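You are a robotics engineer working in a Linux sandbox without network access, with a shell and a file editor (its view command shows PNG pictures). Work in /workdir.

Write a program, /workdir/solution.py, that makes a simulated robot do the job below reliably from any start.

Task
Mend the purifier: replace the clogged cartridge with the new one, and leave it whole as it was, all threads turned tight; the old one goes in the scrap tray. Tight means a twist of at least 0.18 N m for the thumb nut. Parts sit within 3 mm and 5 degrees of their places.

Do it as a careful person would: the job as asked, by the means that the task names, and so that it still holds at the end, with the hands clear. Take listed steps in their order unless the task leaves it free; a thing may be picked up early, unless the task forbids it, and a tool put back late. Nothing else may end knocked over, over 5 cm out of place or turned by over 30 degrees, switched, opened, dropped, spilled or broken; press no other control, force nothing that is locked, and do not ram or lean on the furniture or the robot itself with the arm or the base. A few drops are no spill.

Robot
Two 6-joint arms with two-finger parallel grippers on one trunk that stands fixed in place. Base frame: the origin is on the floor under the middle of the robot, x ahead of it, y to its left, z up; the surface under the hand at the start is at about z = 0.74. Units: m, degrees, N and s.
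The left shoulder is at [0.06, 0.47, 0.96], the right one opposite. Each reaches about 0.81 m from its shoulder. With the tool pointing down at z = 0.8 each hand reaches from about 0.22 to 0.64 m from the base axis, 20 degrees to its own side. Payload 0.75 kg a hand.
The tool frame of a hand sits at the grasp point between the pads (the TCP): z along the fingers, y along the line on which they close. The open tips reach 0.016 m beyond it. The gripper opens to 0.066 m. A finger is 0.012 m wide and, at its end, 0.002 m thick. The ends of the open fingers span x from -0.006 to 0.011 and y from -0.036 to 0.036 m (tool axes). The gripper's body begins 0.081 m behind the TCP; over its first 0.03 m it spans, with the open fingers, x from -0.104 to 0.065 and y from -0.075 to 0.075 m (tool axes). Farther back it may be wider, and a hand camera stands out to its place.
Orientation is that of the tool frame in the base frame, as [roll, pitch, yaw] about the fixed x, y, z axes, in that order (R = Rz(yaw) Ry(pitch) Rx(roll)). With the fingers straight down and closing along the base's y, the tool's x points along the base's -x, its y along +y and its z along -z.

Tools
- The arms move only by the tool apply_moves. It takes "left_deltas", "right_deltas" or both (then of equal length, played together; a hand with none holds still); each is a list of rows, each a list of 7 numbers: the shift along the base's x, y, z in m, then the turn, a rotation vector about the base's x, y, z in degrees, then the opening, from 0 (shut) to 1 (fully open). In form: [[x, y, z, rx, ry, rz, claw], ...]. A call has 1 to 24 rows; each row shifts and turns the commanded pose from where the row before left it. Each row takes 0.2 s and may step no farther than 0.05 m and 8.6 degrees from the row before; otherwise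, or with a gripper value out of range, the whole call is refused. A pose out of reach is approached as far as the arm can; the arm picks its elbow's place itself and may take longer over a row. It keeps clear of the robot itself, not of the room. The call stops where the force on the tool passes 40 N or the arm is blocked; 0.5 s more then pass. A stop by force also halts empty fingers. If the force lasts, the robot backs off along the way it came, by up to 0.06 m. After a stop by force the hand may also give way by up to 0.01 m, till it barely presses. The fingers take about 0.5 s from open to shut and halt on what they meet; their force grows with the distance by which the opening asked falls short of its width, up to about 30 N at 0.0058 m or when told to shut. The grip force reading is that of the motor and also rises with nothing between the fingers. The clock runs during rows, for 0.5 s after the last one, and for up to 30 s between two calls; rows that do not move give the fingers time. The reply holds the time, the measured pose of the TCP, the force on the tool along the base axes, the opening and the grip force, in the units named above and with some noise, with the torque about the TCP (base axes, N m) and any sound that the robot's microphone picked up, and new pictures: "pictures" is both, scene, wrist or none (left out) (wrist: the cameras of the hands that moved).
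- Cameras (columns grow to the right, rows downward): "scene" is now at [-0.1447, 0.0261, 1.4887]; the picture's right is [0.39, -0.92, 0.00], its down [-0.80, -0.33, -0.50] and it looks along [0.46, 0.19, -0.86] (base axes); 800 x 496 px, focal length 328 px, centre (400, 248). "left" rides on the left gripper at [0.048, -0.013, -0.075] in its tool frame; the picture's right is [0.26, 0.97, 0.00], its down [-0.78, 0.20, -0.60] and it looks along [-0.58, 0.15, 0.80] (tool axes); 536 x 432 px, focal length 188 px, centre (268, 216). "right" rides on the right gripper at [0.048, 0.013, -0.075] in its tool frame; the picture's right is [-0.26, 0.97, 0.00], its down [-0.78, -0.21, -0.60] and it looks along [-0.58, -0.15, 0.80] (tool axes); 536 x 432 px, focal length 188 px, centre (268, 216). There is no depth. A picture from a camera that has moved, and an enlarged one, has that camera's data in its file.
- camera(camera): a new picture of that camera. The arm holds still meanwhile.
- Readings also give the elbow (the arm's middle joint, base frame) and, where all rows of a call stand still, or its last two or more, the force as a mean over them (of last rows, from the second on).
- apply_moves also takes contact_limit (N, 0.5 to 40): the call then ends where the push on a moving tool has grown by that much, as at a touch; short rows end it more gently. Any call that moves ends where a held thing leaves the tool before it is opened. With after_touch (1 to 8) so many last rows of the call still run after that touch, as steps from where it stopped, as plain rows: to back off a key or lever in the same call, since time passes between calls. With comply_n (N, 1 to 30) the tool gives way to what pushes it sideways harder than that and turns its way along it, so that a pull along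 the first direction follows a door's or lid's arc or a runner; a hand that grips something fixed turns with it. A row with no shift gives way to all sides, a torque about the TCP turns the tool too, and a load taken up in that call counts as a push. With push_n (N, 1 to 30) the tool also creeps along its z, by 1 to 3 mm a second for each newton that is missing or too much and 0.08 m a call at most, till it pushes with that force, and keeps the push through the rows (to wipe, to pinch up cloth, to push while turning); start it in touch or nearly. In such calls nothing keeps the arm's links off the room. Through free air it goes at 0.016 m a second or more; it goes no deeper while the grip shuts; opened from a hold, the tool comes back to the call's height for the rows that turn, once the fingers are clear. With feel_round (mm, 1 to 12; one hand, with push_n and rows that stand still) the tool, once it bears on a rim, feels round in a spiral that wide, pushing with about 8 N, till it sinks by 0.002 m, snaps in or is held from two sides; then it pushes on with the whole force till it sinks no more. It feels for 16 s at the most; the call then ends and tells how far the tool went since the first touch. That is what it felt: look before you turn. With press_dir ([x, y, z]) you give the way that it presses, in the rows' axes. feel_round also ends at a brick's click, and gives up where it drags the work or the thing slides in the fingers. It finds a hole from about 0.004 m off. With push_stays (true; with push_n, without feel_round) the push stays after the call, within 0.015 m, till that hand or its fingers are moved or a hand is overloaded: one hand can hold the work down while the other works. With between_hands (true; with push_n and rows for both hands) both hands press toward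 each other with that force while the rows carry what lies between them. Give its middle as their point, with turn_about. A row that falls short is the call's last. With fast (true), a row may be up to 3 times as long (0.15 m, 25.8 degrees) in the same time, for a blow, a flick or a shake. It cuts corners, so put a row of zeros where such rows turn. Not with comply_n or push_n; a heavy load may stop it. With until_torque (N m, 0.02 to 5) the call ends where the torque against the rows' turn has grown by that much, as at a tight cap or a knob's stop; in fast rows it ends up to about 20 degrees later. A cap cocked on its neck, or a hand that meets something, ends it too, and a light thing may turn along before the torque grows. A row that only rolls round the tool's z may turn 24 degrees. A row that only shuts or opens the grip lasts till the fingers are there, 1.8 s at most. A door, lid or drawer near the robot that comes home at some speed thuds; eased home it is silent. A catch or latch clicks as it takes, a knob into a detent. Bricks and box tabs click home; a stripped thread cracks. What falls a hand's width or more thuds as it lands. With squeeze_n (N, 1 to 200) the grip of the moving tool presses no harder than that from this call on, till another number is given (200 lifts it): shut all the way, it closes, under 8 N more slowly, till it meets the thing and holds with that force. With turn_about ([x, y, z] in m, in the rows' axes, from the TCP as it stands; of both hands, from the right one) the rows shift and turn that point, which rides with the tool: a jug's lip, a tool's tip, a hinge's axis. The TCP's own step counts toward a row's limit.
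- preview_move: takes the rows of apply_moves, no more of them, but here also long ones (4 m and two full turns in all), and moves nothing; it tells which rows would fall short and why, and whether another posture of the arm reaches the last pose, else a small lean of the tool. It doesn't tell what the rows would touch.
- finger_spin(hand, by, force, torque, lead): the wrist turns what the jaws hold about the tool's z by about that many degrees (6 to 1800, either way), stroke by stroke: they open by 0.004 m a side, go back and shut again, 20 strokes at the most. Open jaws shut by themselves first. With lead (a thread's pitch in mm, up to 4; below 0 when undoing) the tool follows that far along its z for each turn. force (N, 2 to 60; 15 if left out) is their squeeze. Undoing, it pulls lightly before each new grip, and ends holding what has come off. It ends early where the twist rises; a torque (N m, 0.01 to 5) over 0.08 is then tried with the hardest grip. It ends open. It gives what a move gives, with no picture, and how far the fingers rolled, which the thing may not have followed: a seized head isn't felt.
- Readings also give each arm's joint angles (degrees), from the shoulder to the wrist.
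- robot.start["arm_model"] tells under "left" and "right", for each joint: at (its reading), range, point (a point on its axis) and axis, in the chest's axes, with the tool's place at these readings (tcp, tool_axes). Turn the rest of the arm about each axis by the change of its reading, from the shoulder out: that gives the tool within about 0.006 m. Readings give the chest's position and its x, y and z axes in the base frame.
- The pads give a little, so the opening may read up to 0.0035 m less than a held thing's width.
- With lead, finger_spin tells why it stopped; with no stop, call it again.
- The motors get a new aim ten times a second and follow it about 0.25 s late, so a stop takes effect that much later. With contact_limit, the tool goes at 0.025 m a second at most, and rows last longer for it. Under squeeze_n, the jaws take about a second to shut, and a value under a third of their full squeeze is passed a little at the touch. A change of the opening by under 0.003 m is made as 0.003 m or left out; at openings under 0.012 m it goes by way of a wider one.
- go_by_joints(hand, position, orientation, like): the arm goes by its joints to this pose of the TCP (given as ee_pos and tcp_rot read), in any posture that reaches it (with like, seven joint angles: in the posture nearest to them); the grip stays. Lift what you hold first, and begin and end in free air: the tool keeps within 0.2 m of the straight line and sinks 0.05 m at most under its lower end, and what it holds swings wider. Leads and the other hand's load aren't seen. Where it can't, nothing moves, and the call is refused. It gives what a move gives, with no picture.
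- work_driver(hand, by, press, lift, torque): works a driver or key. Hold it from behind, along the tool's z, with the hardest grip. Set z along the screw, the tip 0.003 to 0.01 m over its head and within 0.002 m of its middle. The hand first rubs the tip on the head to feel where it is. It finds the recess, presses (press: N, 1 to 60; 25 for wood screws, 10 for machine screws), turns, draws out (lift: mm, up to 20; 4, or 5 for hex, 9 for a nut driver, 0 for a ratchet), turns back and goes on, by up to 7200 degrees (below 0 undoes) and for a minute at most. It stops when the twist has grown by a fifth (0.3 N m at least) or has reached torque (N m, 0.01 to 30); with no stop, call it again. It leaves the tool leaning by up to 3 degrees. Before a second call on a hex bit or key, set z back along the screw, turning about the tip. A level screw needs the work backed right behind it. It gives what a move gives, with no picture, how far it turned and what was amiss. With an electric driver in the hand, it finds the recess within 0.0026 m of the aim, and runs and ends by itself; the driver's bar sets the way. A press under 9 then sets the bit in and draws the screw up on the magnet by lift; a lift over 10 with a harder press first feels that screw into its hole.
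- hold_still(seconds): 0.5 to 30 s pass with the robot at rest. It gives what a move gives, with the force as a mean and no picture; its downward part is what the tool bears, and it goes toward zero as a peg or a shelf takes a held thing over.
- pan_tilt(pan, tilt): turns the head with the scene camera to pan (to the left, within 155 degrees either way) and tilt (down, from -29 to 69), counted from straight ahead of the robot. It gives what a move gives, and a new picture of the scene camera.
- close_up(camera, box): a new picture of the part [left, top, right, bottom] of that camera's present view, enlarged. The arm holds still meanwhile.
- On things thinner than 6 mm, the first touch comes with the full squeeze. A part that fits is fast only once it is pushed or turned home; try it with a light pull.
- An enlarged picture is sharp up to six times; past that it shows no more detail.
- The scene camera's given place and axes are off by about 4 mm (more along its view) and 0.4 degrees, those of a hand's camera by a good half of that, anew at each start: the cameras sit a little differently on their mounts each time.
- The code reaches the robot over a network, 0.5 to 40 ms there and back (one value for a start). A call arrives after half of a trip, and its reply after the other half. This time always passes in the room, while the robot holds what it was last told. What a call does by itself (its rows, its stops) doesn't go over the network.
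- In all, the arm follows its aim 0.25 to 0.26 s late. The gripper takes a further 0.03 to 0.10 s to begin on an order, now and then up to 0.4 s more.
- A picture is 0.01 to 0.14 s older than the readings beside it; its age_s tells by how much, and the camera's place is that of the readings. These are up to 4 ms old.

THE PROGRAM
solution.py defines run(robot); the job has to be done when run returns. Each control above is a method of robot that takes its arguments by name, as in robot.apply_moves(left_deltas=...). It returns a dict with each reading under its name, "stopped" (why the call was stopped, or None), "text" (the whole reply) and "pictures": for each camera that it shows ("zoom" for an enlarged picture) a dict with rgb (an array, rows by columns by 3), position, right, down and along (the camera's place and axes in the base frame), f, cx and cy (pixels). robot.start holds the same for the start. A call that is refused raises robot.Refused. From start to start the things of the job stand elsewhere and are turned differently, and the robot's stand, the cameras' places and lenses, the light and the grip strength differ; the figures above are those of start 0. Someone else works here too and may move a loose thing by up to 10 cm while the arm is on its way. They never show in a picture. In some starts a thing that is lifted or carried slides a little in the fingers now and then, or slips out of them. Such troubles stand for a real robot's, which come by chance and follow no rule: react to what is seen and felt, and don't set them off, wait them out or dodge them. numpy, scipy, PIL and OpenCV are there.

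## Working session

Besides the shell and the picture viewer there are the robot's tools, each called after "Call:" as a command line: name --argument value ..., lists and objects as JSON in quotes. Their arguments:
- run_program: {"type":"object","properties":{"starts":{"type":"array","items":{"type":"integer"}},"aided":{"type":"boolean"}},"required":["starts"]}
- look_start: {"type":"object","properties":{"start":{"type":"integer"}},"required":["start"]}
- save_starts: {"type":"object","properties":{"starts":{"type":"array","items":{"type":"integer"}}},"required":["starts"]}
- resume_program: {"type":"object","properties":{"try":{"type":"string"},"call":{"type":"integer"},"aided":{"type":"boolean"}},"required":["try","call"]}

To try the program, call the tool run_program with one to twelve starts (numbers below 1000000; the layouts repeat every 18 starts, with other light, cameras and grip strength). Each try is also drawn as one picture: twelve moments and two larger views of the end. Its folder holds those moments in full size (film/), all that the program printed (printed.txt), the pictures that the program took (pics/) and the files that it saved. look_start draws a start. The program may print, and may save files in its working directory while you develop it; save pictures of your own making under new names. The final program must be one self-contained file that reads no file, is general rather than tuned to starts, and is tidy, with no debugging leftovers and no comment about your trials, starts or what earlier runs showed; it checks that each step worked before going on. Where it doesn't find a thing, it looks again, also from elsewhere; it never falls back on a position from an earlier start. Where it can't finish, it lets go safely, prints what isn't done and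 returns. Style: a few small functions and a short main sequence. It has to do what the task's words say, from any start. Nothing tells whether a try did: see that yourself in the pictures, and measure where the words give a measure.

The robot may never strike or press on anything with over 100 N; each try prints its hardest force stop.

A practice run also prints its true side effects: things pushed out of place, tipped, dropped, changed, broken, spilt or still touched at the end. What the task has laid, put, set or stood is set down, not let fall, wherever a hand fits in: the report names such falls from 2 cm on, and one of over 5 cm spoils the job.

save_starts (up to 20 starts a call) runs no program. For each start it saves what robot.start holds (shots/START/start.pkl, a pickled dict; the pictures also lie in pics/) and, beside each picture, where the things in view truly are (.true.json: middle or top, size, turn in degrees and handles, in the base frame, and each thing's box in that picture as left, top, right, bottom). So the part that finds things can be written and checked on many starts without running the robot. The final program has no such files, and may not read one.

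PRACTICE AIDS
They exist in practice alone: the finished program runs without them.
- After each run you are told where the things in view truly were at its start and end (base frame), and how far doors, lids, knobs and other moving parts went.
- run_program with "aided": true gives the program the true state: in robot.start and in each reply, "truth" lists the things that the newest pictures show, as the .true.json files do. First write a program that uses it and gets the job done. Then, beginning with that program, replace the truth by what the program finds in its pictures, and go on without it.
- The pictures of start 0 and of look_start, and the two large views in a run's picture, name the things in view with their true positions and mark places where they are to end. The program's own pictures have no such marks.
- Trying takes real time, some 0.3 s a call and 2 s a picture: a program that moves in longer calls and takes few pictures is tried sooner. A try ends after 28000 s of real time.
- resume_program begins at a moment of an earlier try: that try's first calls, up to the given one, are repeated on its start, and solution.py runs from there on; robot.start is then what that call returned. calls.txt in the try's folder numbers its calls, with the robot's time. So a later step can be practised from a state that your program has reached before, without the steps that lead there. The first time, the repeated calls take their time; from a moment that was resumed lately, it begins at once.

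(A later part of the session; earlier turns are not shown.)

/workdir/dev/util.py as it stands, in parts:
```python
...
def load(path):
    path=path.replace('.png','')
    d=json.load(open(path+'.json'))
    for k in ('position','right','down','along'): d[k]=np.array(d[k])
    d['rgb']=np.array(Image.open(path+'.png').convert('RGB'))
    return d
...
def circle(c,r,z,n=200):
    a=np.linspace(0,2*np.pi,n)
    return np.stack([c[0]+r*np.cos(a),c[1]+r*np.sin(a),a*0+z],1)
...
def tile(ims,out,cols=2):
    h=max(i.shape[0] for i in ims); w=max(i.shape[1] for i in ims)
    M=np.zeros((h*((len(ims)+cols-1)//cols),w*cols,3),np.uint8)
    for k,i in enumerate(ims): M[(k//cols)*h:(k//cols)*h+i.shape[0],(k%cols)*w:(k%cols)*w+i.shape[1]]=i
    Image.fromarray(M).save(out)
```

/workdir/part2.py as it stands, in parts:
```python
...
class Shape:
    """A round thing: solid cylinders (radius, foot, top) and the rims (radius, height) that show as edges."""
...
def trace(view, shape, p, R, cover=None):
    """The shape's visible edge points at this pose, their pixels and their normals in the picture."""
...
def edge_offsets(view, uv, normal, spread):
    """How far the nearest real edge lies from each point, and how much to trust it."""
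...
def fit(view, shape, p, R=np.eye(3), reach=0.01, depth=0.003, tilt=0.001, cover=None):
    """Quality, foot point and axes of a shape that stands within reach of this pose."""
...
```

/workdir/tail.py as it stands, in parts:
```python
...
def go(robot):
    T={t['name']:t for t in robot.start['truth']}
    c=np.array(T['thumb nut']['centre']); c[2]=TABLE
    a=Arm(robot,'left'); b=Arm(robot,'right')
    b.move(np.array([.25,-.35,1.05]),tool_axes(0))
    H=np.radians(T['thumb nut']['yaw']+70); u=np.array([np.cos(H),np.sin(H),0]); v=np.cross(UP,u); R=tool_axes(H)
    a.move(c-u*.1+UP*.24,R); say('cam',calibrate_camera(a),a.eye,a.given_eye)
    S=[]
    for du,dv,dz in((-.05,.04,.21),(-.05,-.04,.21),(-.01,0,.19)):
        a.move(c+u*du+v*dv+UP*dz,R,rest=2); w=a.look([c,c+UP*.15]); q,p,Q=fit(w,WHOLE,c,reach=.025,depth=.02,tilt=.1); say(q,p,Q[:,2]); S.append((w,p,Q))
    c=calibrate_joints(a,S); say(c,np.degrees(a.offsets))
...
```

```bash
cd /workdir; cat runs/007_start7/calls.txt; cat runs/007_start7/out.txt | cut -c1-400; ls runs/007_start7 runs/007_start7/pics; cat dev/util.py; cat mont.py
```

```text
1 2.1 s apply_moves
2 4.5 s apply_moves
3 4.5 s close_up
4 6.0 s apply_moves
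5 6.0 s close_up
6 7.7 s apply_moves
7 7.7 s close_up
8 9.2 s apply_moves
9 9.2 s close_up
10 10.4 s apply_moves
11 10.4 s close_up
12 11.4 s apply_moves
13 12.3 s apply_moves
14 13.2 s apply_moves
15 13.2 s close_up
16 87.9 s finger_spin
17 87.9 s close_up
18 164.5 s finger_spin
19 164.5 s close_up
20 281.8 s finger_spin
21 281.8 s close_up
22 373.5 s finger_spin
23 373.5 s close_up
24 375.4 s apply_moves
25 375.4 s close_up
26 377.0 s apply_moves
27 378.1 s apply_moves
28 379.0 s apply_moves
29 379.0 s close_up
30 380.4 s apply_moves
31 381.3 s apply_moves
32 382.5 s apply_moves
33 382.5 s close_up
34 383.6 s apply_moves
35 384.5 s apply_moves
36 386.2 s apply_moves
37 386.3 s close_up
38 387.2 s apply_moves
39 388.1 s apply_moves
40 389.0 s apply_moves
41 389.9 s apply_moves
42 392.1 s apply_moves
43 392.1 s close_up
44 393.2 s apply_moves
45 393.2 s close_up
46 395.1 s apply_moves
47 397.1 s apply_moves
48 399.0 s apply_moves
49 399.0 s close_up
50 400.5 s apply_moves
51 402.2 s apply_moves
52 403.1 s apply_moves
53 403.1 s close_up
54 404.7 s apply_moves
55 405.8 s apply_moves
56 407.7 s apply_moves
57 407.7 s close_up
58 408.9 s apply_moves
59 409.8 s apply_moves
60 411.3 s apply_moves
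61 411.3 s close_up
62 412.2 s apply_moves
63 413.1 s apply_moves
64 414.1 s apply_moves
65 416.2 s apply_moves
66 416.2 s close_up
67 417.1 s apply_moves
68 417.1 s close_up
69 418.4 s apply_moves
70 420.0 s apply_moves
71 421.3 s apply_moves
72 421.3 s close_up
73 423.4 s apply_moves
74 425.1 s apply_moves
75 426.0 s apply_moves
76 426.1 s close_up
77 427.8 s apply_moves
78 428.9 s apply_moves
79 430.8 s apply_moves
80 430.8 s close_up
81 432.4 s apply_moves
82 433.3 s apply_moves
83 435.4 s apply_moves
84 435.4 s close_up
85 436.3 s apply_moves
86 437.2 s apply_moves
87 439.4 s apply_moves
88 439.4 s close_up
89 440.5 s apply_moves
90 440.5 s close_up
91 442.0 s apply_moves
92 443.5 s apply_moves
93 444.9 s apply_moves
94 444.9 s close_up
95 446.8 s apply_moves
96 448.5 s apply_moves
97 449.1 s apply_moves
98 449.1 s close_up
99 451.4 s apply_moves
100 452.5 s apply_moves
101 453.8 s apply_moves
102 453.8 s close_up
103 455.3 s apply_moves
104 456.6 s apply_moves
105 458.3 s apply_moves
106 458.3 s close_up
107 459.4 s apply_moves
108 460.3 s apply_moves
109 461.2 s apply_moves
110 462.1 s apply_moves
111 464.3 s apply_moves
112 464.3 s close_up
113 465.4 s apply_moves
114 465.4 s close_up
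115 467.3 s apply_moves
116 469.2 s apply_moves
117 471.1 s apply_moves
118 471.1 s close_up
119 473.7 s apply_moves
120 475.4 s apply_moves
121 476.3 s apply_moves
122 476.3 s close_up
123 477.8 s apply_moves
124 478.9 s apply_moves
125 480.9 s apply_moves
126 480.9 s close_up
127 482.2 s apply_moves
128 484.7 s apply_moves
129 484.7 s close_up
130 485.9 s apply_moves
131 485.9 s close_up
   #1 apply_moves t=2.1 r p=[0.2478, -0.3516, 1.0541] F=[2.3, 2.3, 1.3] w=0.066 g=0.1   
   #2 apply_moves t=4.5 l p=[0.333, 0.1593, 0.9773] F=[0.5, 0.0, 1.9] w=0.066 g=0.0   
   #3 close_up {'camera': 'left', 'box': [178, 126, 357, 270]}
cam 0.8498454647337458 [ 0.0455 -0.0122 -0.0747] [ 0.0485 -0.0125 -0.0749]
   #4 apply_moves t=6.0 l p=[0.3965, 0.1498, 0.9479] F=[-3.0, 3.8, -0.7] w=0.066 g=0.0   
   #5 close_up {'camera': 'left', 'box': [86, 70, 354, 286]}
0.6339710313845098 [0.4025 0.0916 0.7343] [-0.0241 -0.0164  0.9996]
   #6 apply_moves t=7.7 l p=[0.3354, 0.0946, 0.9479] F=[-2.6, 4.0, -0.7] w=0.066 g=0.1   
   #7 close_up {'camera': 'left', 'box': [158, 87, 426, 303]}
0.7397313319854275 [0.4079 0.0875 0.7393] [-0.0228 -0.0373  0.999 ]
   #8 apply_moves t=9.2 l p=[0.3958, 0.0937, 0.9284] F=[-4.3, 4.1, -1.8] w=0.066 g=0.0   
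   #9 close_up {'camera': 'left', 'box': [128, 49, 396, 265]}
0.7646219114469834 [0.4061 0.0906 0.7378] [-0.0236 -0.0389  0.999 ]
[0.3979 0.0747 0.7393] [ 0.1268  0.1594 -0.5463  2.4984 -0.4914  2.9413]
   #10 apply_moves t=10.4 l p=[0.4019, 0.0836, 0.9177] F=[-4.1, 4.6, -0.3] w=0.066 g=0.1   
   #11 close_up {'camera': 'left', 'box': [136, 42, 404, 258]}
aim 0.7578098178244769 [0.3979 0.0739 0.7403] [-0.0023  0.0005  1.    ]
   #12 apply_moves t=11.4 l p=[0.4022, 0.0835, 0.918] F=[-4.3, 5.2, -1.3] w=0.0451 g=0.1   
   #13 apply_moves t=12.3 l p=[0.4019, 0.0849, 0.8888] F=[0.7, -0.5, 1.9] w=0.0451 g=0.1   
   #14 apply_moves t=13.2 l p=[0.4021, 0.0838, 0.8892] F=[-4.1, 5.1, 1.0] w=0.0451 g=0.1   
   #15 close_up {'camera': 'left', 'box': [134, 58, 402, 274]}
   #16 finger_spin t=87.9 l p=[0.4024, 0.0823, 0.8956] F=[0.6, -1.3, -0.2] w=0.0655 g=0.0   
clock: 87.9
left_ee_pos: [0.4024, 0.0823, 0.8956]
left_tcp_rot: [-178.5, 2.0, -82.8]
left_wrist_force: [0.6, -1.3, -0.2]
left_mean force: [-0.08, -0.2, -0.02]
left_moment: [0.08, 0.04, -0.02]
left_width: 0.0655
left_grasp_force: 0.0
left_joint angles: [49.5, 37.0, 0.0, 66.2, -2.4, 77.6, 147.1]
left_elbow: [0.2079, 0.297, 1.1639]
right_ee_pos: [0.2463, -0.3525, 1.0537]
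right_tcp_rot: [179.6, 0.1, 179.9]
right_wrist_force: [0.2, -0.3, -0.8]
right_mean force: [0.1, -0.12, 0.03]
right_moment: [0.01, 0.0, -0.02]
right_width: 0.066
right_grasp_force: 0.0
right_joint angles: [31.9, -26.5, 0.0, 116.8, 0.3, 89.4, 32.0]
right_elbow: [-0.0079, -0.513, 1.2551]
chest position: [-0.0002, -0.0002, 0.9602]
chest axes: [[1.0, 0.0, 0.0], [0.0, 1.0, 0.0], [0.0, 0.0, 1.0]]
fingers rolled: -511.0
strokes: 5
   #17 close_up {'camera': 'left', 'box': [134, 55, 402, 271]}
   #18 finger_spin t=164.5 l p=[0.4019, 0.0852, 0.8926] F=[1.3, -0.9, 0.5] w=0.0658 g=0.0   
clock: 164.5
left_ee_pos: [0.4019, 0.0852, 0.8926]
left_tcp_rot: [-179.1, 2.6, -84.9]
left_wrist_force: [1.3, -0.9, 0.5]
left_mean force: [0.29, -0.57, -0.07]
left_moment: [0.06, 0.04, -0.01]
left_width: 0.0658
left_grasp_force: 0.0
left_joint angles: [49.2, 37.2, 0.0, 66.5, -2.3, 77.9, 144.8]
left_elbow: [0.2091, 0.297, 1.1631]
right_ee_pos: [0.2463, -0.3525, 1.0537]
right_tcp_rot: [179.6, 0.1, 179.9]
right_wrist_force: [0.4, 0.4, 0.1]
right_mean force: [0.05, 0.1, 0.03]
right_moment: [-0.02, -0.02, -0.02]
right_width: 0.066
right_grasp_force: 0.0
right_joint angles: [31.9, -26.5, 0.0, 116.8, 0.3, 89.4, 31.9]
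right_elbow: [-0.0079, -0.513, 1.2551]
chest position: [-0.0002, -0.0002, 0.9602]
chest axes: [[1.0, 0.0, 0.0], [0.0, 1.0, 0.0], [0.0, 0.0, 1.0]]
fingers rolled: -360.0
strokes: 5
   #19 close_up {'camera': 'left', 'box': [134, 52, 402, 268]}
   #20 finger_spin t=281.8 l p=[0.4033, 0.0829, 0.8875] F=[3.2, -4.7, -0.1] w=0.0658 g=0.0   
clock: 281.8
left_ee_pos: [0.4033, 0.0829, 0.8875]
left_tcp_rot: [178.1, 1.5, -161.2]
left_wrist_force: [3.2, -4.7, -0.1]
left_mean force: [2.68, -3.23, 0.35]
left_moment: [0.09, 0.11, -0.01]
left_width: 0.0658
left_grasp_force: 0.0
left_joint angles: [49.2, 37.7, 0.0, 66.5, -2.1, 77.0, 68.4]
left_elbow: [0.211, 0.295, 1.161]
right_ee_pos: [0.2463, -0.3525, 1.0537]
right_tcp_rot: [179.6, 0.1, -180.0]
right_wrist_force: [0.0, -0.9, 0.2]
right_mean force: [0.0, -0.02, 0.05]
right_moment: [-0.01, -0.01, -0.01]
right_width: 0.066
right_grasp_force: 0.0
right_joint angles: [31.9, -26.5, 0.0, 116.8, 0.4, 89.4, 31.9]
right_elbow: [-0.0079, -0.513, 1.2551]
chest position: [-0.0002, -0.0002, 0.9602]
chest axes: [[1.0, 0.0, 0.0], [0.0, 1.0, 0.0], [0.0, 0.0, 1.0]]
fingers rolled: -629.0
strokes: 5
   #21 close_up {'camera': 'left', 'box': [135, 58, 403, 274]}
   #22 finger_spin t=373.5 l p=[0.3954, 0.0821, 0.8901] F=[-3.0, 3.5, -1.2] w=0.0655 g=0.0   
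clock: 373.5
left_ee_pos: [0.3954, 0.0821, 0.8901]
left_tcp_rot: [178.6, -2.4, 117.8]
left_wrist_force: [-3.0, 3.5, -1.2]
left_mean force: [-2.29, 2.57, -0.55]
left_moment: [-0.07, -0.04, -0.03]
left_width: 0.0655
left_grasp_force: 0.0
left_joint angles: [49.9, 37.3, 0.0, 66.9, -1.9, 78.0, -11.9]
left_elbow: [0.2079, 0.2951, 1.1632]
right_ee_pos: [0.2463, -0.3525, 1.0537]
right_tcp_rot: [179.6, 0.1, -180.0]
right_wrist_force: [0.4, 0.4, 0.7]
right_mean force: [-0.23, -0.2, -0.04]
right_moment: [0.0, 0.01, -0.03]
right_width: 0.066
right_grasp_force: 0.1
right_joint angles: [31.9, -26.5, 0.0, 116.8, 0.4, 89.4, 31.9]
right_elbow: [-0.0079, -0.513, 1.2551]
chest position: [-0.0002, -0.0002, 0.9602]
chest axes: [[1.0, 0.0, 0.0], [0.0, 1.0, 0.0], [0.0, 0.0, 1.0]]
fingers rolled: -334.0
strokes: 6
   #23 close_up {'camera': 'left', 'box': [143, 64, 411, 280]}
   #24 apply_moves t=375.4 l p=[0.3924, 0.0852, 0.8947] F=[-2.6, 2.4, -19.7] w=0.0262 g=32.2   
   #25 close_up {'camera': 'left', 'box': [138, 70, 406, 286]}
   #26 apply_moves t=377.0 l p=[0.3108, 0.1989, 0.8997] F=[2.3, -3.2, -11.5] w=0.0262 g=32.3   
   #27 apply_moves t=378.1 l p=[0.3137, 0.1948, 0.8913] F=[-3.8, 4.0, 0.3] w=0.0255 g=30.2 stopped in row 3 (left hand): the force on the tool passed its limit at 58 N (the readings are from after the stop); the commanded pose is now the measured one  
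   #28 apply_moves t=379.0 l p=[0.3135, 0.1949, 0.8912] F=[-3.9, 3.8, -0.1] w=0.0255 g=30.2 stopped in row 3 (left hand): the force on the tool passed its limit at 48 N (the readings are from after the stop); the commanded pose is now the measured one  
   #29 close_up {'camera': 'left', 'box': [140, 13, 408, 229]}
   #30 apply_moves t=380.4 l p=[0.3133, 0.195, 0.8911] F=[-3.0, 2.8, -1.8] w=0.0255 g=29.6 stopped in row 5 (left hand): the force on the tool passed its limit at 52 N (the readings are from after the stop); the commanded pose is now the measured one  
down [ 0.0004 -0.0039  0.1525]
   #31 apply_moves t=381.3 l p=[0.313, 0.1948, 0.891] F=[-0.5, 0.9, 0.3] w=0.0455 g=0.0   
open [ 0.0001 -0.0041  0.1524]
   #32 apply_moves t=382.5 l p=[0.3149, 0.1937, 0.8889] F=[-2.4, 1.7, 5.2] w=0.0455 g=0.4 stopped in row 4 (left hand): the force on the tool passed its limit at 47 N (the readings are from after the stop); the commanded pose is now the measured one  
   #33 close_up {'camera': 'left', 'box': [142, 9, 410, 225]}
   #34 apply_moves t=383.6 l p=[0.314, 0.1988, 0.9365] F=[-0.1, 0.1, -2.6] w=0.0455 g=0.0   
   #35 apply_moves t=384.5 l p=[0.3139, 0.1989, 0.9378] F=[0.4, 1.0, -1.9] w=0.066 g=0.1   
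   #36 apply_moves t=386.2 l p=[0.4025, 0.0836, 0.9233] F=[-4.2, 5.4, -1.1] w=0.066 g=0.1   
   #37 close_up {'camera': 'left', 'box': [134, 41, 402, 257]}
   #38 apply_moves t=387.2 l p=[0.4024, 0.0839, 0.8988] F=[1.0, -0.6, 0.9] w=0.066 g=0.0   
   #39 apply_moves t=388.1 l p=[0.4035, 0.0821, 0.9009] F=[0.1, -1.3, -1.1] w=0.066 g=0.1   
   #40 apply_moves t=389.0 l p=[0.402, 0.0836, 0.8972] F=[3.2, -4.7, -0.1] w=0.066 g=0.0   
   #41 apply_moves t=389.9 l p=[0.403, 0.0829, 0.9008] F=[-0.7, 0.2, -2.0] w=0.066 g=0.1   
   #42 apply_moves t=392.1 l p=[0.4007, 0.0842, 0.8633] F=[1.3, -1.1, 1.5] w=0.066 g=0.1   
at [-0.0013  0.0009  0.1241]
   #43 close_up {'camera': 'left', 'box': [134, 82, 402, 298]}
   #44 apply_moves t=393.2 l p=[0.4002, 0.0848, 0.8615] F=[0.6, -1.2, 1.4] w=0.0 g=25.7   
   #45 close_up {'camera': 'left', 'box': [134, 86, 402, 302]}
   #46 apply_moves t=395.1 l p=[0.403, 0.0824, 0.9027] F=[0.0, 0.6, -3.4] w=0.0 g=26.1   
up [ 0.0007 -0.001   0.1636]
   #47 apply_moves t=397.1 l p=[0.4037, 0.0815, 0.9484] F=[0.5, -0.5, -1.5] w=0.0 g=25.7   
up [ 0.0011 -0.0018  0.2093]
   #48 apply_moves t=399.0 l p=[0.4044, 0.0817, 0.9932] F=[-0.1, 0.5, -2.3] w=0.0 g=25.4   
up [ 0.0016 -0.0014  0.2541]
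   #49 close_up {'camera': 'left', 'box': [134, 18, 402, 234]}
   #50 apply_moves t=400.5 l p=[0.5126, 0.1508, 0.9985] F=[-7.0, 5.0, -3.1] w=0.0 g=25.8   
   #51 apply_moves t=402.2 l p=[0.5185, 0.1416, 0.8553] F=[0.4, -0.3, 2.2] w=0.0 g=26.2   
   #52 apply_moves t=403.1 l p=[0.5206, 0.1398, 0.8535] F=[-6.6, 4.5, -0.8] w=0.0 g=25.7   
   #53 close_up {'camera': 'left', 'box': [135, 50, 403, 266]}
   #54 apply_moves t=404.7 l p=[0.5224, 0.14, 0.8355] F=[1.4, -1.0, 1.8] w=0.0 g=26.1   
down [-0.0004 -0.0002  0.0966]
   #55 apply_moves t=405.8 l p=[0.5219, 0.1402, 0.8334] F=[-2.8, 2.4, 0.9] w=0.066 g=0.0   
open [-0.0009  0.      0.0944]
   #56 apply_moves t=407.7 l p=[0.5236, 0.1393, 0.8839] F=[0.9, -0.5, -3.1] w=0.066 g=0.0   
   #57 close_up {'camera': 'left', 'box': [135, 36, 403, 252]}
   #58 apply_moves t=408.9 l p=[0.5253, 0.1388, 0.9438] F=[-6.9, 6.0, -1.5] w=0.066 g=0.1   
   #59 apply_moves t=409.8 l p=[0.5254, 0.1387, 0.944] F=[-7.5, 5.7, -2.0] w=0.0541 g=0.1   
   #60 apply_moves t=411.3 l p=[0.4016, 0.0815, 0.9281] F=[5.4, -7.0, 0.6] w=0.0541 g=0.1   
   #61 close_up {'camera': 'left', 'box': [136, 38, 404, 254]}
   #62 apply_moves t=412.2 l p=[0.4029, 0.0863, 0.9018] F=[-1.5, 1.2, 0.9] w=0.0541 g=0.0   
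   #63 apply_moves t=413.1 l p=[0.403, 0.0841, 0.9017] F=[-4.5, 5.1, -1.5] w=0.0541 g=0.1   
   #64 apply_moves t=414.1 l p=[0.4024, 0.0833, 0.9004] F=[-3.7, 4.6, 0.5] w=0.0541 g=0.0   
   #65 apply_moves t=416.2 l p=[0.4003, 0.0836, 0.8592] F=[1.5, -0.8, 2.6] w=0.0541 g=0.0   
at [-0.0017  0.0003  0.12  ]
   #66 close_up {'camera': 'left', 'box': [136, 87, 404, 303]}
   #67 apply_moves t=417.1 l p=[0.4002, 0.084, 0.8581] F=[1.7, -1.7, 1.4] w=0.0 g=25.7   
   #68 close_up {'camera': 'left', 'box': [135, 89, 403, 305]}
   #69 apply_moves t=418.4 l p=[0.4019, 0.0831, 0.875] F=[0.3, 0.2, -2.9] w=0.0 g=26.4   
up [-0.0003 -0.0003  0.1358]
   #70 apply_moves t=420.0 l p=[0.4027, 0.0825, 0.8974] F=[1.5, -0.4, -2.5] w=0.0 g=25.7   
up [ 0.0004 -0.0009  0.1582]
   #71 apply_moves t=421.3 l p=[0.4036, 0.0827, 0.9186] F=[0.3, -0.7, -2.1] w=0.0 g=26.3   
up [ 0.0012 -0.0007  0.1794]
   #72 close_up {'camera': 'left', 'box': [134, 40, 402, 256]}
   #73 apply_moves t=423.4 l p=[0.3083, 0.3078, 0.9287] F=[3.5, -1.8, 0.2] w=0.0 g=26.0   
   #74 apply_moves t=425.1 l p=[0.306, 0.309, 0.7806] F=[0.9, -1.3, 2.2] w=0.0 g=25.5   
   #75 apply_moves t=426.0 l p=[0.3097, 0.3065, 0.7784] F=[-2.7, 0.5, 1.1] w=0.0 g=25.6   
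   #76 close_up {'camera': 'left', 'box': [135, 66, 403, 282]}
   #77 apply_moves t=427.8 l p=[0.3066, 0.3082, 0.7596] F=[1.6, -0.6, 1.6] w=0.0 g=25.9   
down [-0.0016  0.0011  0.0201]
   #78 apply_moves t=428.9 l p=[0.3062, 0.3083, 0.7595] F=[0.3, 0.4, 1.8] w=0.0545 g=0.1   
open [-0.002   0.0012  0.02  ]
   #79 apply_moves t=430.8 l p=[0.31, 0.3076, 0.813] F=[0.1, 0.9, -3.2] w=0.0545 g=0.0   
   #80 close_up {'camera': 'left', 'box': [135, 46, 403, 262]}
   #81 apply_moves t=432.4 l p=[0.313, 0.3093, 0.9397] F=[-0.4, -0.8, -2.7] w=0.0545 g=0.1   
   #82 apply_moves t=433.3 l p=[0.3131, 0.3091, 0.9406] F=[1.5, -1.8, -1.9] w=0.0504 g=0.0   
   #83 apply_moves t=435.4 l p=[0.4029, 0.0842, 0.9218] F=[-4.5, 4.8, -2.0] w=0.0504 g=0.1   
   #84 close_up {'camera': 'left', 'box': [133, 42, 401, 258]}
   #85 apply_moves t=436.3 l p=[0.4022, 0.0845, 0.8838] F=[0.3, -1.4, 2.0] w=0.0504 g=0.0   
   #86 apply_moves t=437.2 l p=[0.4029, 0.0828, 0.8876] F=[-0.5, 0.5, -0.4] w=0.0504 g=0.0   
   #87 apply_moves t=439.4 l p=[0.4011, 0.084, 0.8458] F=[0.0, -1.0, 2.3] w=0.0504 g=0.1   
at [-0.0008  0.0007  0.1066]
   #88 close_up {'camera': 'left', 'box': [134, 106, 402, 322]}
   #89 apply_moves t=440.5 l p=[0.4009, 0.0849, 0.844] F=[0.3, -2.7, 1.0] w=0.0 g=26.1   
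   #90 close_up {'camera': 'left', 'box': [132, 110, 400, 326]}
   #91 apply_moves t=442.0 l p=[0.402, 0.083, 0.8652] F=[0.5, -0.2, -3.3] w=0.0 g=25.7   
up [-0.0001 -0.0004  0.126 ]
   #92 apply_moves t=443.5 l p=[0.4029, 0.082, 0.8894] F=[0.4, -2.1, -2.1] w=0.0 g=25.8   
up [ 0.0007 -0.0014  0.1503]
   #93 apply_moves t=444.9 l p=[0.4024, 0.083, 0.9103] F=[0.7, -0.7, -2.6] w=0.0 g=25.8   
up [ 0.     -0.0004  0.1712]
   #94 close_up {'camera': 'left', 'box': [135, 46, 403, 262]}
   #95 apply_moves t=446.8 l p=[0.3905, 0.2591, 0.9172] F=[3.9, -3.2, 0.0] w=0.0 g=25.7   
   #96 apply_moves t=448.5 l p=[0.3974, 0.2493, 0.8037] F=[-7.0, 5.4, 38.6] w=0.0 g=25.7   
   #97 apply_moves t=449.1 l p=[0.3974, 0.2488, 0.8038] F=[0.7, -0.3, 0.8] w=0.0 g=0.0 stopped in row 1 (left hand): the force on the tool passed its limit at 40 N (the readings are from after the stop); the commanded pose is now the measured one  
   #98 close_up {'camera': 'left', 'box': [147, 30, 415, 246]}
   #99 apply_moves t=451.4 l p=[0.4079, 0.2386, 0.803] F=[-3.1, 2.3, 4.5] w=0.0 g=0.2 stopped in row 9 (left hand): the force on the tool passed its limit at 40 N (the readings are from after the stop); the commanded pose is now the measured one  
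down [ 0.0185 -0.0197  0.0643]
   #100 apply_moves t=452.5 l p=[0.4122, 0.2452, 0.8042] F=[-1.0, 5.8, 5.5] w=0.049 g=0.1   
open [ 0.0229 -0.0131  0.0655]
   #101 apply_moves t=453.8 l p=[0.3925, 0.2622, 0.8057] F=[7.5, -0.5, -2.4] w=0.0497 g=0.2   
   #102 close_up {'camera': 'left', 'box': [129, 48, 397, 264]}
   #103 apply_moves t=455.3 l p=[0.3854, 0.2512, 0.9362] F=[0.0, 0.0, -2.8] w=0.0501 g=0.0   
   #104 apply_moves t=456.6 l p=[0.3861, 0.2509, 0.938] F=[0.0, -0.3, -1.5] w=0.0543 g=0.2   
   #105 apply_moves t=458.3 l p=[0.4006, 0.0796, 0.9248] F=[-4.9, 5.2, -0.9] w=0.0543 g=0.1   
   #106 close_up {'camera': 'left', 'box': [140, 40, 408, 256]}
   #107 apply_moves t=459.4 l p=[0.4003, 0.0844, 0.8626] F=[1.8, -1.3, 1.4] w=0.0543 g=0.2   
   #108 apply_moves t=460.3 l p=[0.4015, 0.0836, 0.8621] F=[-4.6, 4.3, 0.2] w=0.0543 g=0.1   
   #109 apply_moves t=461.2 l p=[0.4032, 0.0828, 0.8638] F=[1.2, 0.7, -1.7] w=0.0543 g=0.1   
   #110 apply_moves t=462.1 l p=[0.4024, 0.084, 0.864] F=[2.6, -2.6, -0.5] w=0.0543 g=0.0   
   #111 apply_moves t=464.3 l p=[0.4013, 0.0848, 0.8241] F=[1.4, -1.3, 1.4] w=0.0543 g=0.0   
at [-0.0004  0.0015  0.0848]
   #112 close_up {'camera': 'left', 'box': [131, 160, 399, 376]}
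   #113 apply_moves t=465.4 l p=[0.4012, 0.0843, 0.8235] F=[0.5, -1.5, 1.3] w=0.0 g=25.6   
   #114 close_up {'camera': 'left', 'box': [132, 162, 400, 378]}
   #115 apply_moves t=467.3 l p=[0.4017, 0.0836, 0.8611] F=[0.2, -0.4, -3.3] w=0.0 g=25.5   
up [-0.0004  0.0003  0.1218]
   #116 apply_moves t=469.2 l p=[0.4025, 0.0822, 0.9052] F=[0.5, -0.2, -2.8] w=0.0 g=25.7   
up [ 0.0001 -0.0012  0.166 ]
   #117 apply_moves t=471.1 l p=[0.4037, 0.0815, 0.9485] F=[-0.2, 0.1, -3.5] w=0.0 g=25.3   
up [ 0.0011 -0.0018  0.2094]
   #118 close_up {'camera': 'left', 'box': [135, 29, 403, 245]}
   #119 apply_moves t=473.7 l p=[0.3767, 0.3695, 0.958] F=[4.0, -1.7, 1.4] w=0.0 g=25.4   
   #120 apply_moves t=475.4 l p=[0.3748, 0.3678, 0.8138] F=[0.8, 0.8, 1.6] w=0.0 g=25.7   
   #121 apply_moves t=476.3 l p=[0.3765, 0.3674, 0.8106] F=[-3.0, 1.3, 1.1] w=0.0 g=25.7   
   #122 close_up {'camera': 'left', 'box': [136, 59, 404, 275]}
   #123 apply_moves t=477.8 l p=[0.3755, 0.3677, 0.7924] F=[0.1, -0.7, 2.2] w=0.0 g=25.3   
down [-0.0015  0.0001  0.0532]
   #124 apply_moves t=478.9 l p=[0.3743, 0.3682, 0.791] F=[-0.7, 0.4, 1.5] w=0.0538 g=0.1   
open [-0.0027  0.0006  0.0517]
   #125 apply_moves t=480.9 l p=[0.3795, 0.3673, 0.8457] F=[0.1, 0.0, -3.3] w=0.0538 g=0.0   
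   #126 close_up {'camera': 'left', 'box': [135, 38, 403, 254]}
   #127 apply_moves t=482.2 l p=[0.381, 0.3709, 0.9382] F=[0.7, 0.0, -3.0] w=0.0538 g=0.1   
   #128 apply_moves t=484.7 l p=[0.4034, 0.0838, 0.9253] F=[-4.7, 4.9, -0.6] w=0.0538 g=0.1   
   #129 close_up {'camera': 'left', 'box': [132, 39, 400, 255]}
   #130 apply_moves t=485.9 l p=[0.3764, 0.1141, 0.9046] F=[4.9, -4.9, 0.1] w=0.0538 g=0.1   
   #131 close_up {'camera': 'left', 'box': [120, 91, 388, 307]}
runs/007_start7:
calls.txt
film
film.png
out.txt
pics
printed.txt
solution.py
views.pkl

runs/007_start7/pics:
000_left.json
000_left.png
000_right.json
000_right.png
000_scene.json
000_scene.png
003_zoom.json
003_zoom.png
006_zoom.json
006_zoom.png
008_zoom.json
008_zoom.png
010_zoom.json
010_zoom.png
012_zoom.json
012_zoom.png
017_zoom.json
017_zoom.png
020_zoom.json
020_zoom.png
023_zoom.json
023_zoom.png
026_zoom.json
026_zoom.png
029_zoom.json
029_zoom.png
031_zoom.json
031_zoom.png
035_zoom.json
035_zoom.png
039_zoom.json
039_zoom.png
043_zoom.json
043_zoom.png
049_zoom.json
049_zoom.png
052_zoom.json
052_zoom.png
056_zoom.json
056_zoom.png
060_zoom.json
060_zoom.png
064_zoom.json
064_zoom.png
068_zoom.json
068_zoom.png
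074_zoom.json
074_zoom.png
076_zoom.json
076_zoom.png
080_zoom.json
080_zoom.png
084_zoom.json
084_zoom.png
088_zoom.json
088_zoom.png
092_zoom.json
092_zoom.png
097_zoom.json
097_zoom.png
099_zoom.json
099_zoom.png
103_zoom.json
103_zoom.png
107_zoom.json
107_zoom.png
111_zoom.json
111_zoom.png
115_zoom.json
115_zoom.png
122_zoom.json
122_zoom.png
124_zoom.json
124_zoom.png
128_zoom.json
128_zoom.png
132_zoom.json
132_zoom.png
136_zoom.json
136_zoom.png
140_zoom.json
140_zoom.png
142_zoom.json
142_zoom.png
import json, numpy as np, cv2
from PIL import Image
from scipy.spatial.transform import Rotation as Rot
np.set_printoptions(precision=4,suppress=True,linewidth=170)
def load(path):
    path=path.replace('.png','')
    d=json.load(open(path+'.json'))
    for k in ('position','right','down','along'): d[k]=np.array(d[k])
    d['rgb']=np.array(Image.open(path+'.png').convert('RGB'))
    return d
def axes(p): return np.stack([p['right'],p['down'],p['along']],1)
def proj(p,X):
    c=(np.asarray(X)-p['position'])@axes(p)
    return c[...,:2]/c[...,2:]*p['f']+[p['cx'],p['cy']]
def circle(c,r,z,n=200):
    a=np.linspace(0,2*np.pi,n)
    return np.stack([c[0]+r*np.cos(a),c[1]+r*np.sin(a),a*0+z],1)
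def draw(im,uv,col=(255,0,0),s=1,rad=0):
    for u in uv:
        if np.all(np.abs(u)<1e4): cv2.circle(im,(int(u[0]*s),int(u[1]*s)),rad,col,-1)
def tile(ims,out,cols=2):
    h=max(i.shape[0] for i in ims); w=max(i.shape[1] for i in ims)
    M=np.zeros((h*((len(ims)+cols-1)//cols),w*cols,3),np.uint8)
    for k,i in enumerate(ims): M[(k//cols)*h:(k//cols)*h+i.shape[0],(k%cols)*w:(k%cols)*w+i.shape[1]]=i
    Image.fromarray(M).save(out)
import sys
from PIL import Image, ImageDraw
def mont(files,out,cols=2,w=800):
    ims=[Image.open(f).convert('RGB') for f in files]
    h=max(int(i.height*w/i.width) for i in ims)
    M=Image.new('RGB',(cols*w,h*((len(ims)+cols-1)//cols)))
    for k,i in enumerate(ims):
        j=i.resize((w,int(i.height*w/i.width)),Image.LANCZOS)
        ImageDraw.Draw(j).text((4,4),'/'.join(files[k].split('/')[-3:]),fill=(255,255,0))
        M.paste(j,((k%cols)*w,(k//cols)*h))
    M.save(out)
if __name__=='__main__':
    mont(sys.argv[4:],sys.argv[1],int(sys.argv[2]),int(sys.argv[3]))
```

```bash
cd /workdir; cat > dev/lib.py <<'E'
import sys, pickle, numpy as np, cv2
sys.path.insert(0,'/workdir/dev')
from util import tile
np.set_printoptions(precision=4,suppress=True,linewidth=170)
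def source(*parts):
    g={}
    exec(compile(''.join(open('/workdir/'+p).read() for p in parts),'sol','exec'),g)
    return g
class Fake:
    def __init__(s,start): s.start=start
def views(g,run):
    V,start=pickle.load(open('/workdir/runs/'+run+'/views.pkl','rb'))
    out={}
    for v in V:
        a=g['Arm'](Fake(start),v['side']); a.offsets=v['offsets']; a.eye=v['eye']; a.read=v['read']; a.width=v['width']
        w=g['View'](a,v['pic']); w.truth=v['truth']; w.n=v['n']; out[v['n']]=w
    return out,start
def overlay(g,w,items,s=2):
    im=cv2.resize(w.rgb,None,fx=s,fy=s,interpolation=cv2.INTER_CUBIC)
    for it,col in zip(items,[(255,0,0),(0,255,0),(255,0,255),(0,255,255),(255,255,0)]*3):
        X,uv,n=g['trace'](w,*it)
        for u in uv: cv2.circle(im,(int((u[0]+.5)*s),int((u[1]+.5)*s)),1,col,-1)
    cv2.putText(im,str(getattr(w,'n','')),(5,25),0,0.8,(255,255,0),2)
    return im
E
cat > dev/t20.py <<'E'
from lib import *
g=source('part1.py','part2.py'); globals().update(g)
V,start=views(g,'007_start7')
NUT=Shape([(8.5,0,5),(14,5,15)],[(14,15),(14,5),(4.2,15)],[(14,5,15)])
LID=Shape([(62, 0, 19), (59, 0, 22), (29, 22, 130.5), (27.5, 130, 132), (14, 137, 157)],[(62, 19), (59, 22), (29, 122), (29, 130.5)], [(29, 122, 130.5)])
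ims=[]
for n in (11,15,17,19,21,23):
    w=V[n]
    q,p,Q=fit(w,LID,np.array([.3979,.0739,.7403]),reach=.006,tilt=.02)
    best=[]
    for h in np.arange(0,.014,.00025):
        X,uv,nn=trace(w,NUT,p+Q[:,2]*(.132+h),Q)
        o,wt=edge_offsets(w,uv,nn,1.5); best.append((wt.mean(),h))
    h=max(best)[1]
    print(n,round(q,2),p,Q[:,2],max(best),[ (t['name'],t['centre'],t.get('yaw')) for t in w.truth if t['name']=='thumb nut'])
    ims.append(overlay(g,w,[(LID,p,Q),(NUT,p+Q[:,2]*(.132+h),Q)],1))
tile(ims,'/workdir/pics/a.png',3)
E
cd dev; python3 t20.py
```

```text
11 0.74 [0.3979 0.0739 0.7402] [-0.0026  0.001   1.    ] (np.float64(0.7864088169082375), np.float64(0.0)) [('thumb nut', [0.401, 0.084, 0.879], -118.0)]
15 0.71 [0.3974 0.0736 0.7397] [-0.0024  0.0019  1.    ] (np.float64(0.7448677293180732), np.float64(0.00025)) [('thumb nut', [0.401, 0.084, 0.879], -118.0)]
17 0.69 [0.3973 0.0747 0.7402] [-0.0102 -0.0011  0.9999] (np.float64(0.6419921178432164), np.float64(0.00125)) [('thumb nut', [0.401, 0.084, 0.881], 26.0)]
19 0.69 [0.3975 0.0751 0.7403] [-0.0105 -0.0028  0.9999] (np.float64(0.6094997074521873), np.float64(0.00275)) [('thumb nut', [0.401, 0.084, 0.882], 24.0)]
21 0.67 [0.3981 0.0744 0.7401] [-0.0107 -0.0003  0.9999] (np.float64(0.575585519594919), np.float64(0.00675)) [('thumb nut', [0.401, 0.084, 0.884], -100.0)]
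23 0.72 [0.3898 0.0722 0.74  ] [-0.0008  0.0002  1.    ] (np.float64(0.7353887319273222), np.float64(0.006)) [('thumb nut', [0.394, 0.082, 0.886], -134.0)]
```

View /workdir/pics/a.png

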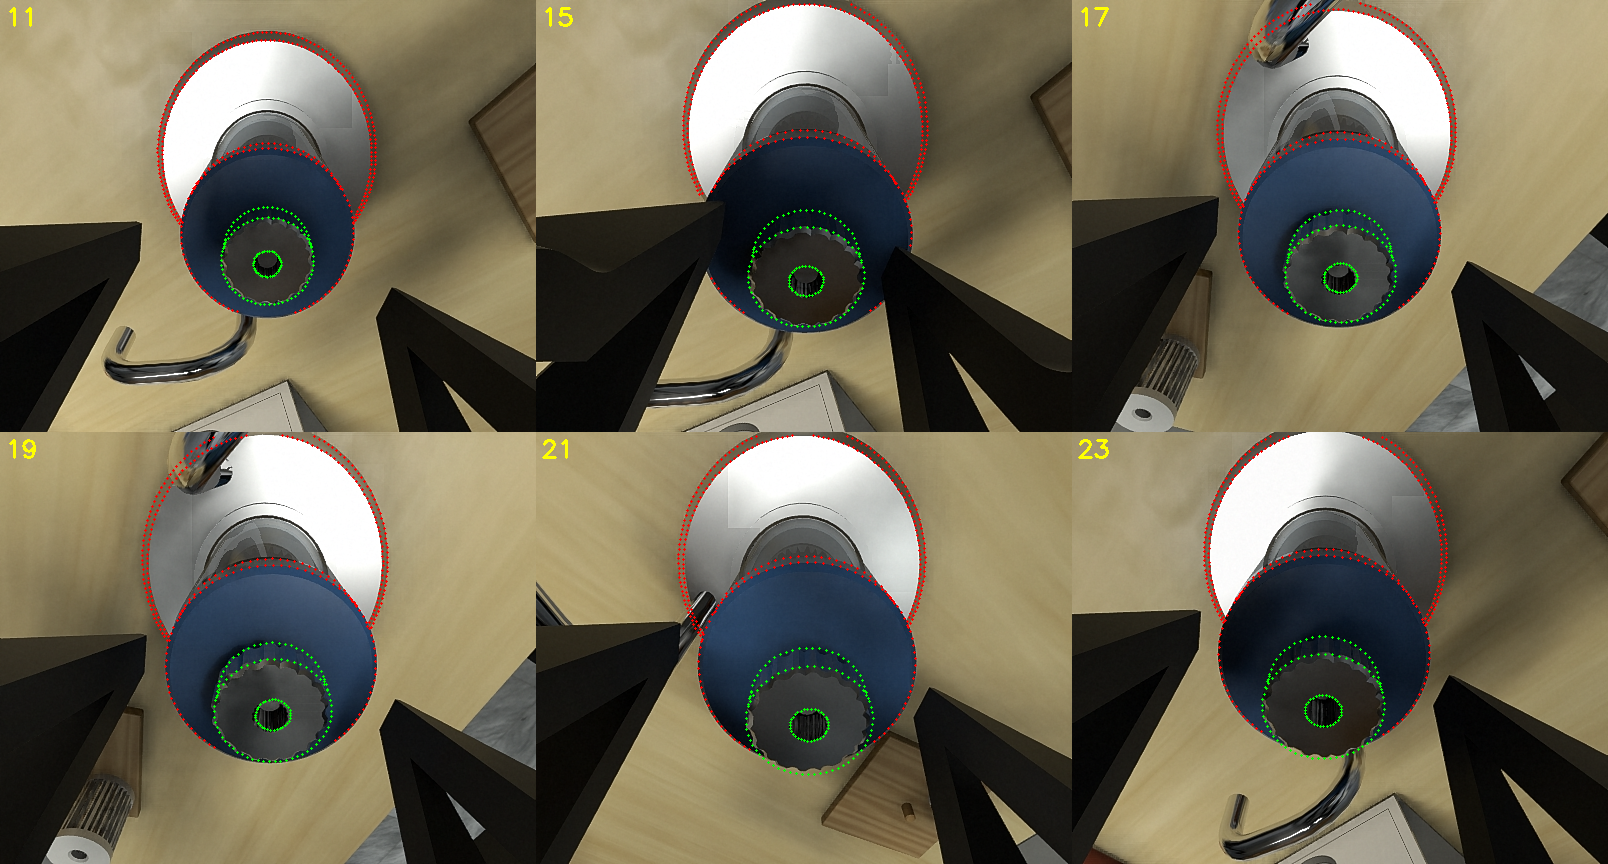

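```bash
cd /workdir
python3 - <<'E'
import pickle,json,glob
s=pickle.load(open('shots/4/start.pkl','rb'))
print(s.keys())
print(glob.glob('shots/4/*/*'))
for f in sorted(glob.glob('shots/4/pics/*.true.json')):
    print(f, open(f).read()[:2500])
print(s['arm_model']['left'])
E
```

```text
dict_keys(['stopped', 'text', 'clock', 'left_ee_pos', 'left_tcp_rot', 'left_wrist_force', 'left_moment', 'left_width', 'left_grasp_force', 'left_joint angles', 'left_elbow', 'right_ee_pos', 'right_tcp_rot', 'right_wrist_force', 'right_moment', 'right_width', 'right_grasp_force', 'right_joint angles', 'right_elbow', 'chest position', 'chest axes', 'pictures', 'arm_model'])
['shots/4/pics/000_scene.png', 'shots/4/pics/000_left.json', 'shots/4/pics/000_left.png', 'shots/4/pics/000_scene.json', 'shots/4/pics/000_scene.true.json', 'shots/4/pics/000_right.true.json', 'shots/4/pics/000_right.png', 'shots/4/pics/000_left.true.json', 'shots/4/pics/000_right.json']
shots/4/pics/000_left.true.json {"time_s": 0.0, "things": [{"name": "purifier base", "centre": [0.479, 0.078, 0.811], "size": [0.139, 0.124, 0.142], "yaw": -138.0, "tilt": 0, "foot_top_z": [0.74, 0.882], "box": [196, 147, 244, 207]}, {"name": "centring ring", "centre": [0.485, 0.083, 0.766], "size": [0.034, 0.034, 0.008], "yaw": -138.0, "tilt": 0, "foot_top_z": [0.762, 0.77]}, {"name": "centring ring", "centre": [0.485, 0.083, 0.834], "size": [0.034, 0.034, 0.008], "yaw": -138.0, "tilt": 0, "foot_top_z": [0.83, 0.838]}, {"name": "carbon block", "centre": [0.485, 0.083, 0.849], "size": [0.04, 0.04, 0.022], "yaw": -138.0, "tilt": 0, "foot_top_z": [0.838, 0.86], "box": [203, 184, 219, 195]}, {"name": "clear housing", "centre": [0.485, 0.083, 0.812], "size": [0.058, 0.058, 0.1], "yaw": -138.0, "tilt": 0, "foot_top_z": [0.762, 0.862], "box":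 [205, 166, 229, 201]}, {"name": "housing lid", "centre": [0.485, 0.083, 0.864], "size": [0.058, 0.058, 0.016], "yaw": -138.0, "tilt": 0, "foot_top_z": [0.856, 0.872], "box": [192, 186, 221, 215]}, {"name": "new cartridge", "centre": [0.512, 0.219, 0.759], "size": [0.04, 0.04, 0.06], "yaw": 82.0, "tilt": 90, "foot_top_z": [0.731, 0.788], "box": [257, 187, 281, 215]}, {"name": "thumb nut", "centre": [0.485, 0.083, 0.879], "size": [0.028, 0.028, 0.015], "yaw": -138.0, "tilt": 0, "foot_top_z": [0.872, 0.887], "box": [194, 198, 211, 213]}, {"name": "clogged cartridge", "centre": [0.485, 0.083, 0.8], "size": [0.04, 0.04, 0.06], "yaw": -138.0, "tilt": 0, "foot_top_z": [0.77, 0.83], "box": [204, 170, 225, 194]}, {"name": "filter scrap", "top": [0.375, -0.314, 0.744], "size": [0.134, 0.104], "yaw": -70.0}, {"name": "scrap tray", "centre": [0.375, -0.314, 0.755], "size": [0.14, 0.11, 0.03], "yaw": -70.0, "tilt": 0, "foot_top_z": [0.74, 0.77], "box": [0, 1, 54, 91]}, {"name": "parts board", "centre": [0.408, 0.25, 0.752], "size": [0.1, 0.1, 0.024], "yaw": -90.0, "tilt": 0, "foot_top_z": [0.74, 0.764], "box": [268, 136, 325, 189]}, {"name": "leaflet", "centre": [0.625, -0.253, 0.873], "size": [0.42, 0.193, 0.265], "yaw": -82.0, "tilt": 0, "foot_top_z": [0.74, 1.005], "box": [0, 140, 132, 283]}]}
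shots/4/pics/000_right.true.json {"time_s": 0.0, "things": [{"name": "purifier base", "centre": [0.479, 0.078, 0.811], "size": [0.139, 0.124, 0.142], "yaw": -138.0, "tilt": 0, "foot_top_z": [0.74, 0.882], "box": [355, 130, 429, 163]}, {"name": "centring ring", "centre": [0.485, 0.083, 0.766], "size": [0.034, 0.034, 0.008], "yaw": -138.0, "tilt": 0, "foot_top_z": [0.762, 0.77]}, {"name": "centring ring", "centre": [0.485, 0.083, 0.834], "size": [0.034, 0.034, 0.008], "yaw": -138.0, "tilt": 0, "foot_top_z": [0.83, 0.838]}, {"name": "carbon block", "centre": [0.485, 0.083, 0.849], "size": [0.04, 0.04, 0.022], "yaw": -138.0, "tilt": 0, "foot_top_z": [0.838, 0.86]}, {"name": "clear housing", "centre": [0.485, 0.083, 0.812], "size": [0.058, 0.058, 0.1], "yaw": -138.0, "tilt": 0, "foot_top_z": [0.762, 0.862], "box": [387, 154, 414, 162]}, {"name": "housing lid", "centre": [0.485, 0.083, 0.864], "size": [0.058, 0.058, 0.016], "yaw": -138.0, "tilt": 0, "foot_top_z": [0.856, 0.872]}, {"name": "new cartridge", "centre": [0.512, 0.219, 0.759], "size": [0.04, 0.04, 0.06], "yaw": 82.0, "tilt": 90, "foot_top_z": [0.731, 0.788], "box": [457, 147, 498, 167]}, {"name": "thumb nut", "centre": [0.485, 0.083, 0.879], "size": [0.028, 0.028, 0.015], "yaw": -138.0, "tilt": 0, "foot_top_z": [0.872, 0.887]}, {"name": "clogged cartridge", "centre": [0.485, 0.083, 0.8], "size": [0.04, 0.04, 0.06], "yaw": -138.0, "tilt": 0, "foot_top_z": [0.77, 0.83]}, {"name": "filter scrap", "top": [0.375, -0.314, 0.744], "size": [0.134, 0.104], "yaw": -70.0}, {"name": "scrap tray", "centre": [0.375, -0.314, 0.755], "size": [0.14, 0.11, 0.03], "yaw": -70.0, "tilt": 0, "foot_top_z": [0.74, 0.77], "box": [126, 106, 218, 193]}, {"name": "parts board", "centre": [0.408, 0.25, 0.752], "size": [0.1, 0.1, 0.024], "yaw":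 -90.0, "tilt": 0, "foot_top_z": [0.74, 0.764], "box": [463, 52, 536, 137]}, {"name": "leaflet", "centre": [0.625, -0.253, 0.873], "size": [0.42, 0.193, 0.265], "yaw": -82.0, "tilt": 0, "foot_top_z": [0.74, 1.005], "box": [155, 184, 357, 364]}]}
shots/4/pics/000_scene.true.json {"time_s": 0.0, "things": [{"name": "purifier base", "centre": [0.479, 0.078, 0.811], "size": [0.139, 0.124, 0.142], "yaw": -138.0, "tilt": 0, "foot_top_z": [0.74, 0.882], "box": [336, 208, 411, 295]}, {"name": "centring ring", "centre": [0.485, 0.083, 0.766], "size": [0.034, 0.034, 0.008], "yaw": -138.0, "tilt": 0, "foot_top_z": [0.762, 0.77], "box": [363, 267, 384, 271]}, {"name": "centring ring", "centre": [0.485, 0.083, 0.834], "size": [0.034, 0.034, 0.008], "yaw": -138.0, "tilt": 0, "foot_top_z": [0.83, 0.838], "box": [362, 227, 380, 233]}, {"name": "carbon block", "centre": [0.485, 0.083, 0.849], "size": [0.04, 0.04, 0.022], "yaw": -138.0, "tilt": 0, "foot_top_z": [0.838, 0.86], "box": [360, 217, 382, 229]}, {"name": "clear housing", "centre": [0.485, 0.083, 0.812], "size": [0.058, 0.058, 0.1], "yaw": -138.0, "tilt": 0, "foot_top_z": [0.762, 0.862], "box": [355, 213, 391, 271]}, {"name": "housing lid", "centre": [0.485, 0.083, 0.864], "size": [0.058, 0.058, 0.016], "yaw": -138.0, "tilt": 0, "foot_top_z": [0.856, 0.872], "box": [354, 201, 391, 218]}, {"name": "new cartridge", "centre": [0.512, 0.219, 0.759], "size": [0.04, 0.04, 0.06], "yaw": 82.0, "tilt": 90, "foot_top_z": [0.731, 0.788], "box": [337, 234, 361, 258]}, {"name": "thumb nut", "centre": [0.485, 0.083, 0.879], "size": [0.028, 0.028, 0.015], "yaw": -138.0, "tilt": 0, "foot_top_z": [0.872, 0.887], "box": [364, 193, 381, 206]}, {"name": "clogged cartridge", "centre": [0.485, 0.083, 0.8], "size": [0.04, 0.04, 0.06], "yaw": -138.0, "tilt":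 0, "foot_top_z": [0.77, 0.83], "box": [361, 228, 386, 269]}, {"name": "filter scrap", "top": [0.375, -0.314, 0.744], "size": [0.134, 0.104], "yaw": -70.0}, {"name": "scrap tray", "centre": [0.375, -0.314, 0.755], "size": [0.14, 0.11, 0.03], "yaw": -70.0, "tilt": 0, "foot_top_z": [0.74, 0.77], "box": [357, 357, 515, 463]}, {"name": "parts board", "centre": [0.408, 0.25, 0.752], "size": [0.1, 0.1, 0.024], "yaw": -90.0, "tilt": 0, "foot_top_z": [0.74, 0.764], "box": [262, 242, 332, 271]}, {"name": "leaflet", "centre": [0.625, -0.253, 0.873], "size": [0.42, 0.193, 0.265], "yaw": -82.0, "tilt": 0, "foot_top_z": [0.74, 1.005], "box": [422, 124, 798, 450]}]}
{'at': [50.57, 9.67, 0.0, 71.37, 0.0, 99.83, 50.3], 'range': [[-175.0, 175.0], [-104.0, 70.0], [0.0, 0.0], [2.0, 178.0], [-175.0, 175.0], [-105.0, 126.0], [-175.0, 175.0]], 'point': [[0.06, 0.47, -0.0481], [0.06, 0.47, 0.0], [0.06, 0.47, 0.0], [0.1293, 0.3857, 0.2857], [0.2548, 0.2331, 0.3168], [0.3175, 0.1568, 0.3324], [0.3165, 0.158, 0.2277]], 'axis': [[0.0, 0.0, -1.0], [0.7724, 0.6351, 0.0], [0.0, 0.0, 0.0], [0.7724, 0.6351, 0.0], [-0.6274, 0.763, -0.1556], [0.7724, 0.6351, 0.0], [0.0097, -0.0118, 0.9999]], 'slides': [False, False, False, False, False, False, False], 'tcp': [0.3157, 0.1592, 0.1327], 'tool_axes': [[-1.0, 0.0038, 0.009], [0.0039, 0.9999, 0.0117], [-0.0089, 0.0118, -0.9999]]}
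```

```bash
cd /workdir; cat > dev/maps.py <<'E'
from lib import *
import json,glob
def truth(k):
    T={}
    for f in glob.glob(f'/workdir/shots/{k}/pics/*.true.json'):
        for t in json.load(open(f))['things']: T[t['name']]=t
    return T
if __name__=='__main__':
  ims=[]
  for k in range(18):
    T=truth(k); S=420
    im=np.full((300,420,3),255,np.uint8)
    px=lambda x,y:(int(210-y*S*.85),int(310-x*S*.85))
    def rect(t,col):
        c=np.array(t['centre'][:2]); a=np.radians(t['yaw']); u=np.array([np.cos(a),np.sin(a)]); v=np.array([-u[1],u[0]])
        sx,sy=t['size'][:2]
        if t['tilt']==90: sx=.06
        cv2.polylines(im,[np.array([px(*(c+i*u*sx/2+j*v*sy/2)) for i,j in((1,1),(1,-1),(-1,-1),(-1,1))])],True,col,1)
    for s in(1,-1): cv2.circle(im,px(.06,.47*s),int(.57*S*.85),(200,200,200),1)
    for n,col in(('scrap tray',(255,0,0)),('parts board',(150,100,0)),('leaflet',(0,0,0)),('new cartridge',(0,150,0))):
        if n in T: rect(T[n],col)
    n=T['thumb nut']; c=np.array(n['centre'][:2]); cv2.circle(im,px(*c),int(.062*S*.85),(0,0,255),1)
    a=np.radians(n['yaw']); u=np.array([np.cos(a),np.sin(a)]); v=np.array([-u[1],u[0]])
    cv2.line(im,px(*(c+v*.05)),px(*(c+v*.05+u*.072)),(0,0,255),3)
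    cv2.line(im,px(.22,.6),px(.22,-.6),(100,100,100),1)
    cv2.putText(im,str(k),(5,20),0,.7,(0,0,0),2); cv2.rectangle(im,(0,0),(419,299),(0,0,0),1)
    ims.append(im)
  tile(ims,'/workdir/pics/a.png',4)
E
cd dev; python3 maps.py
```

```text
(no output)
```

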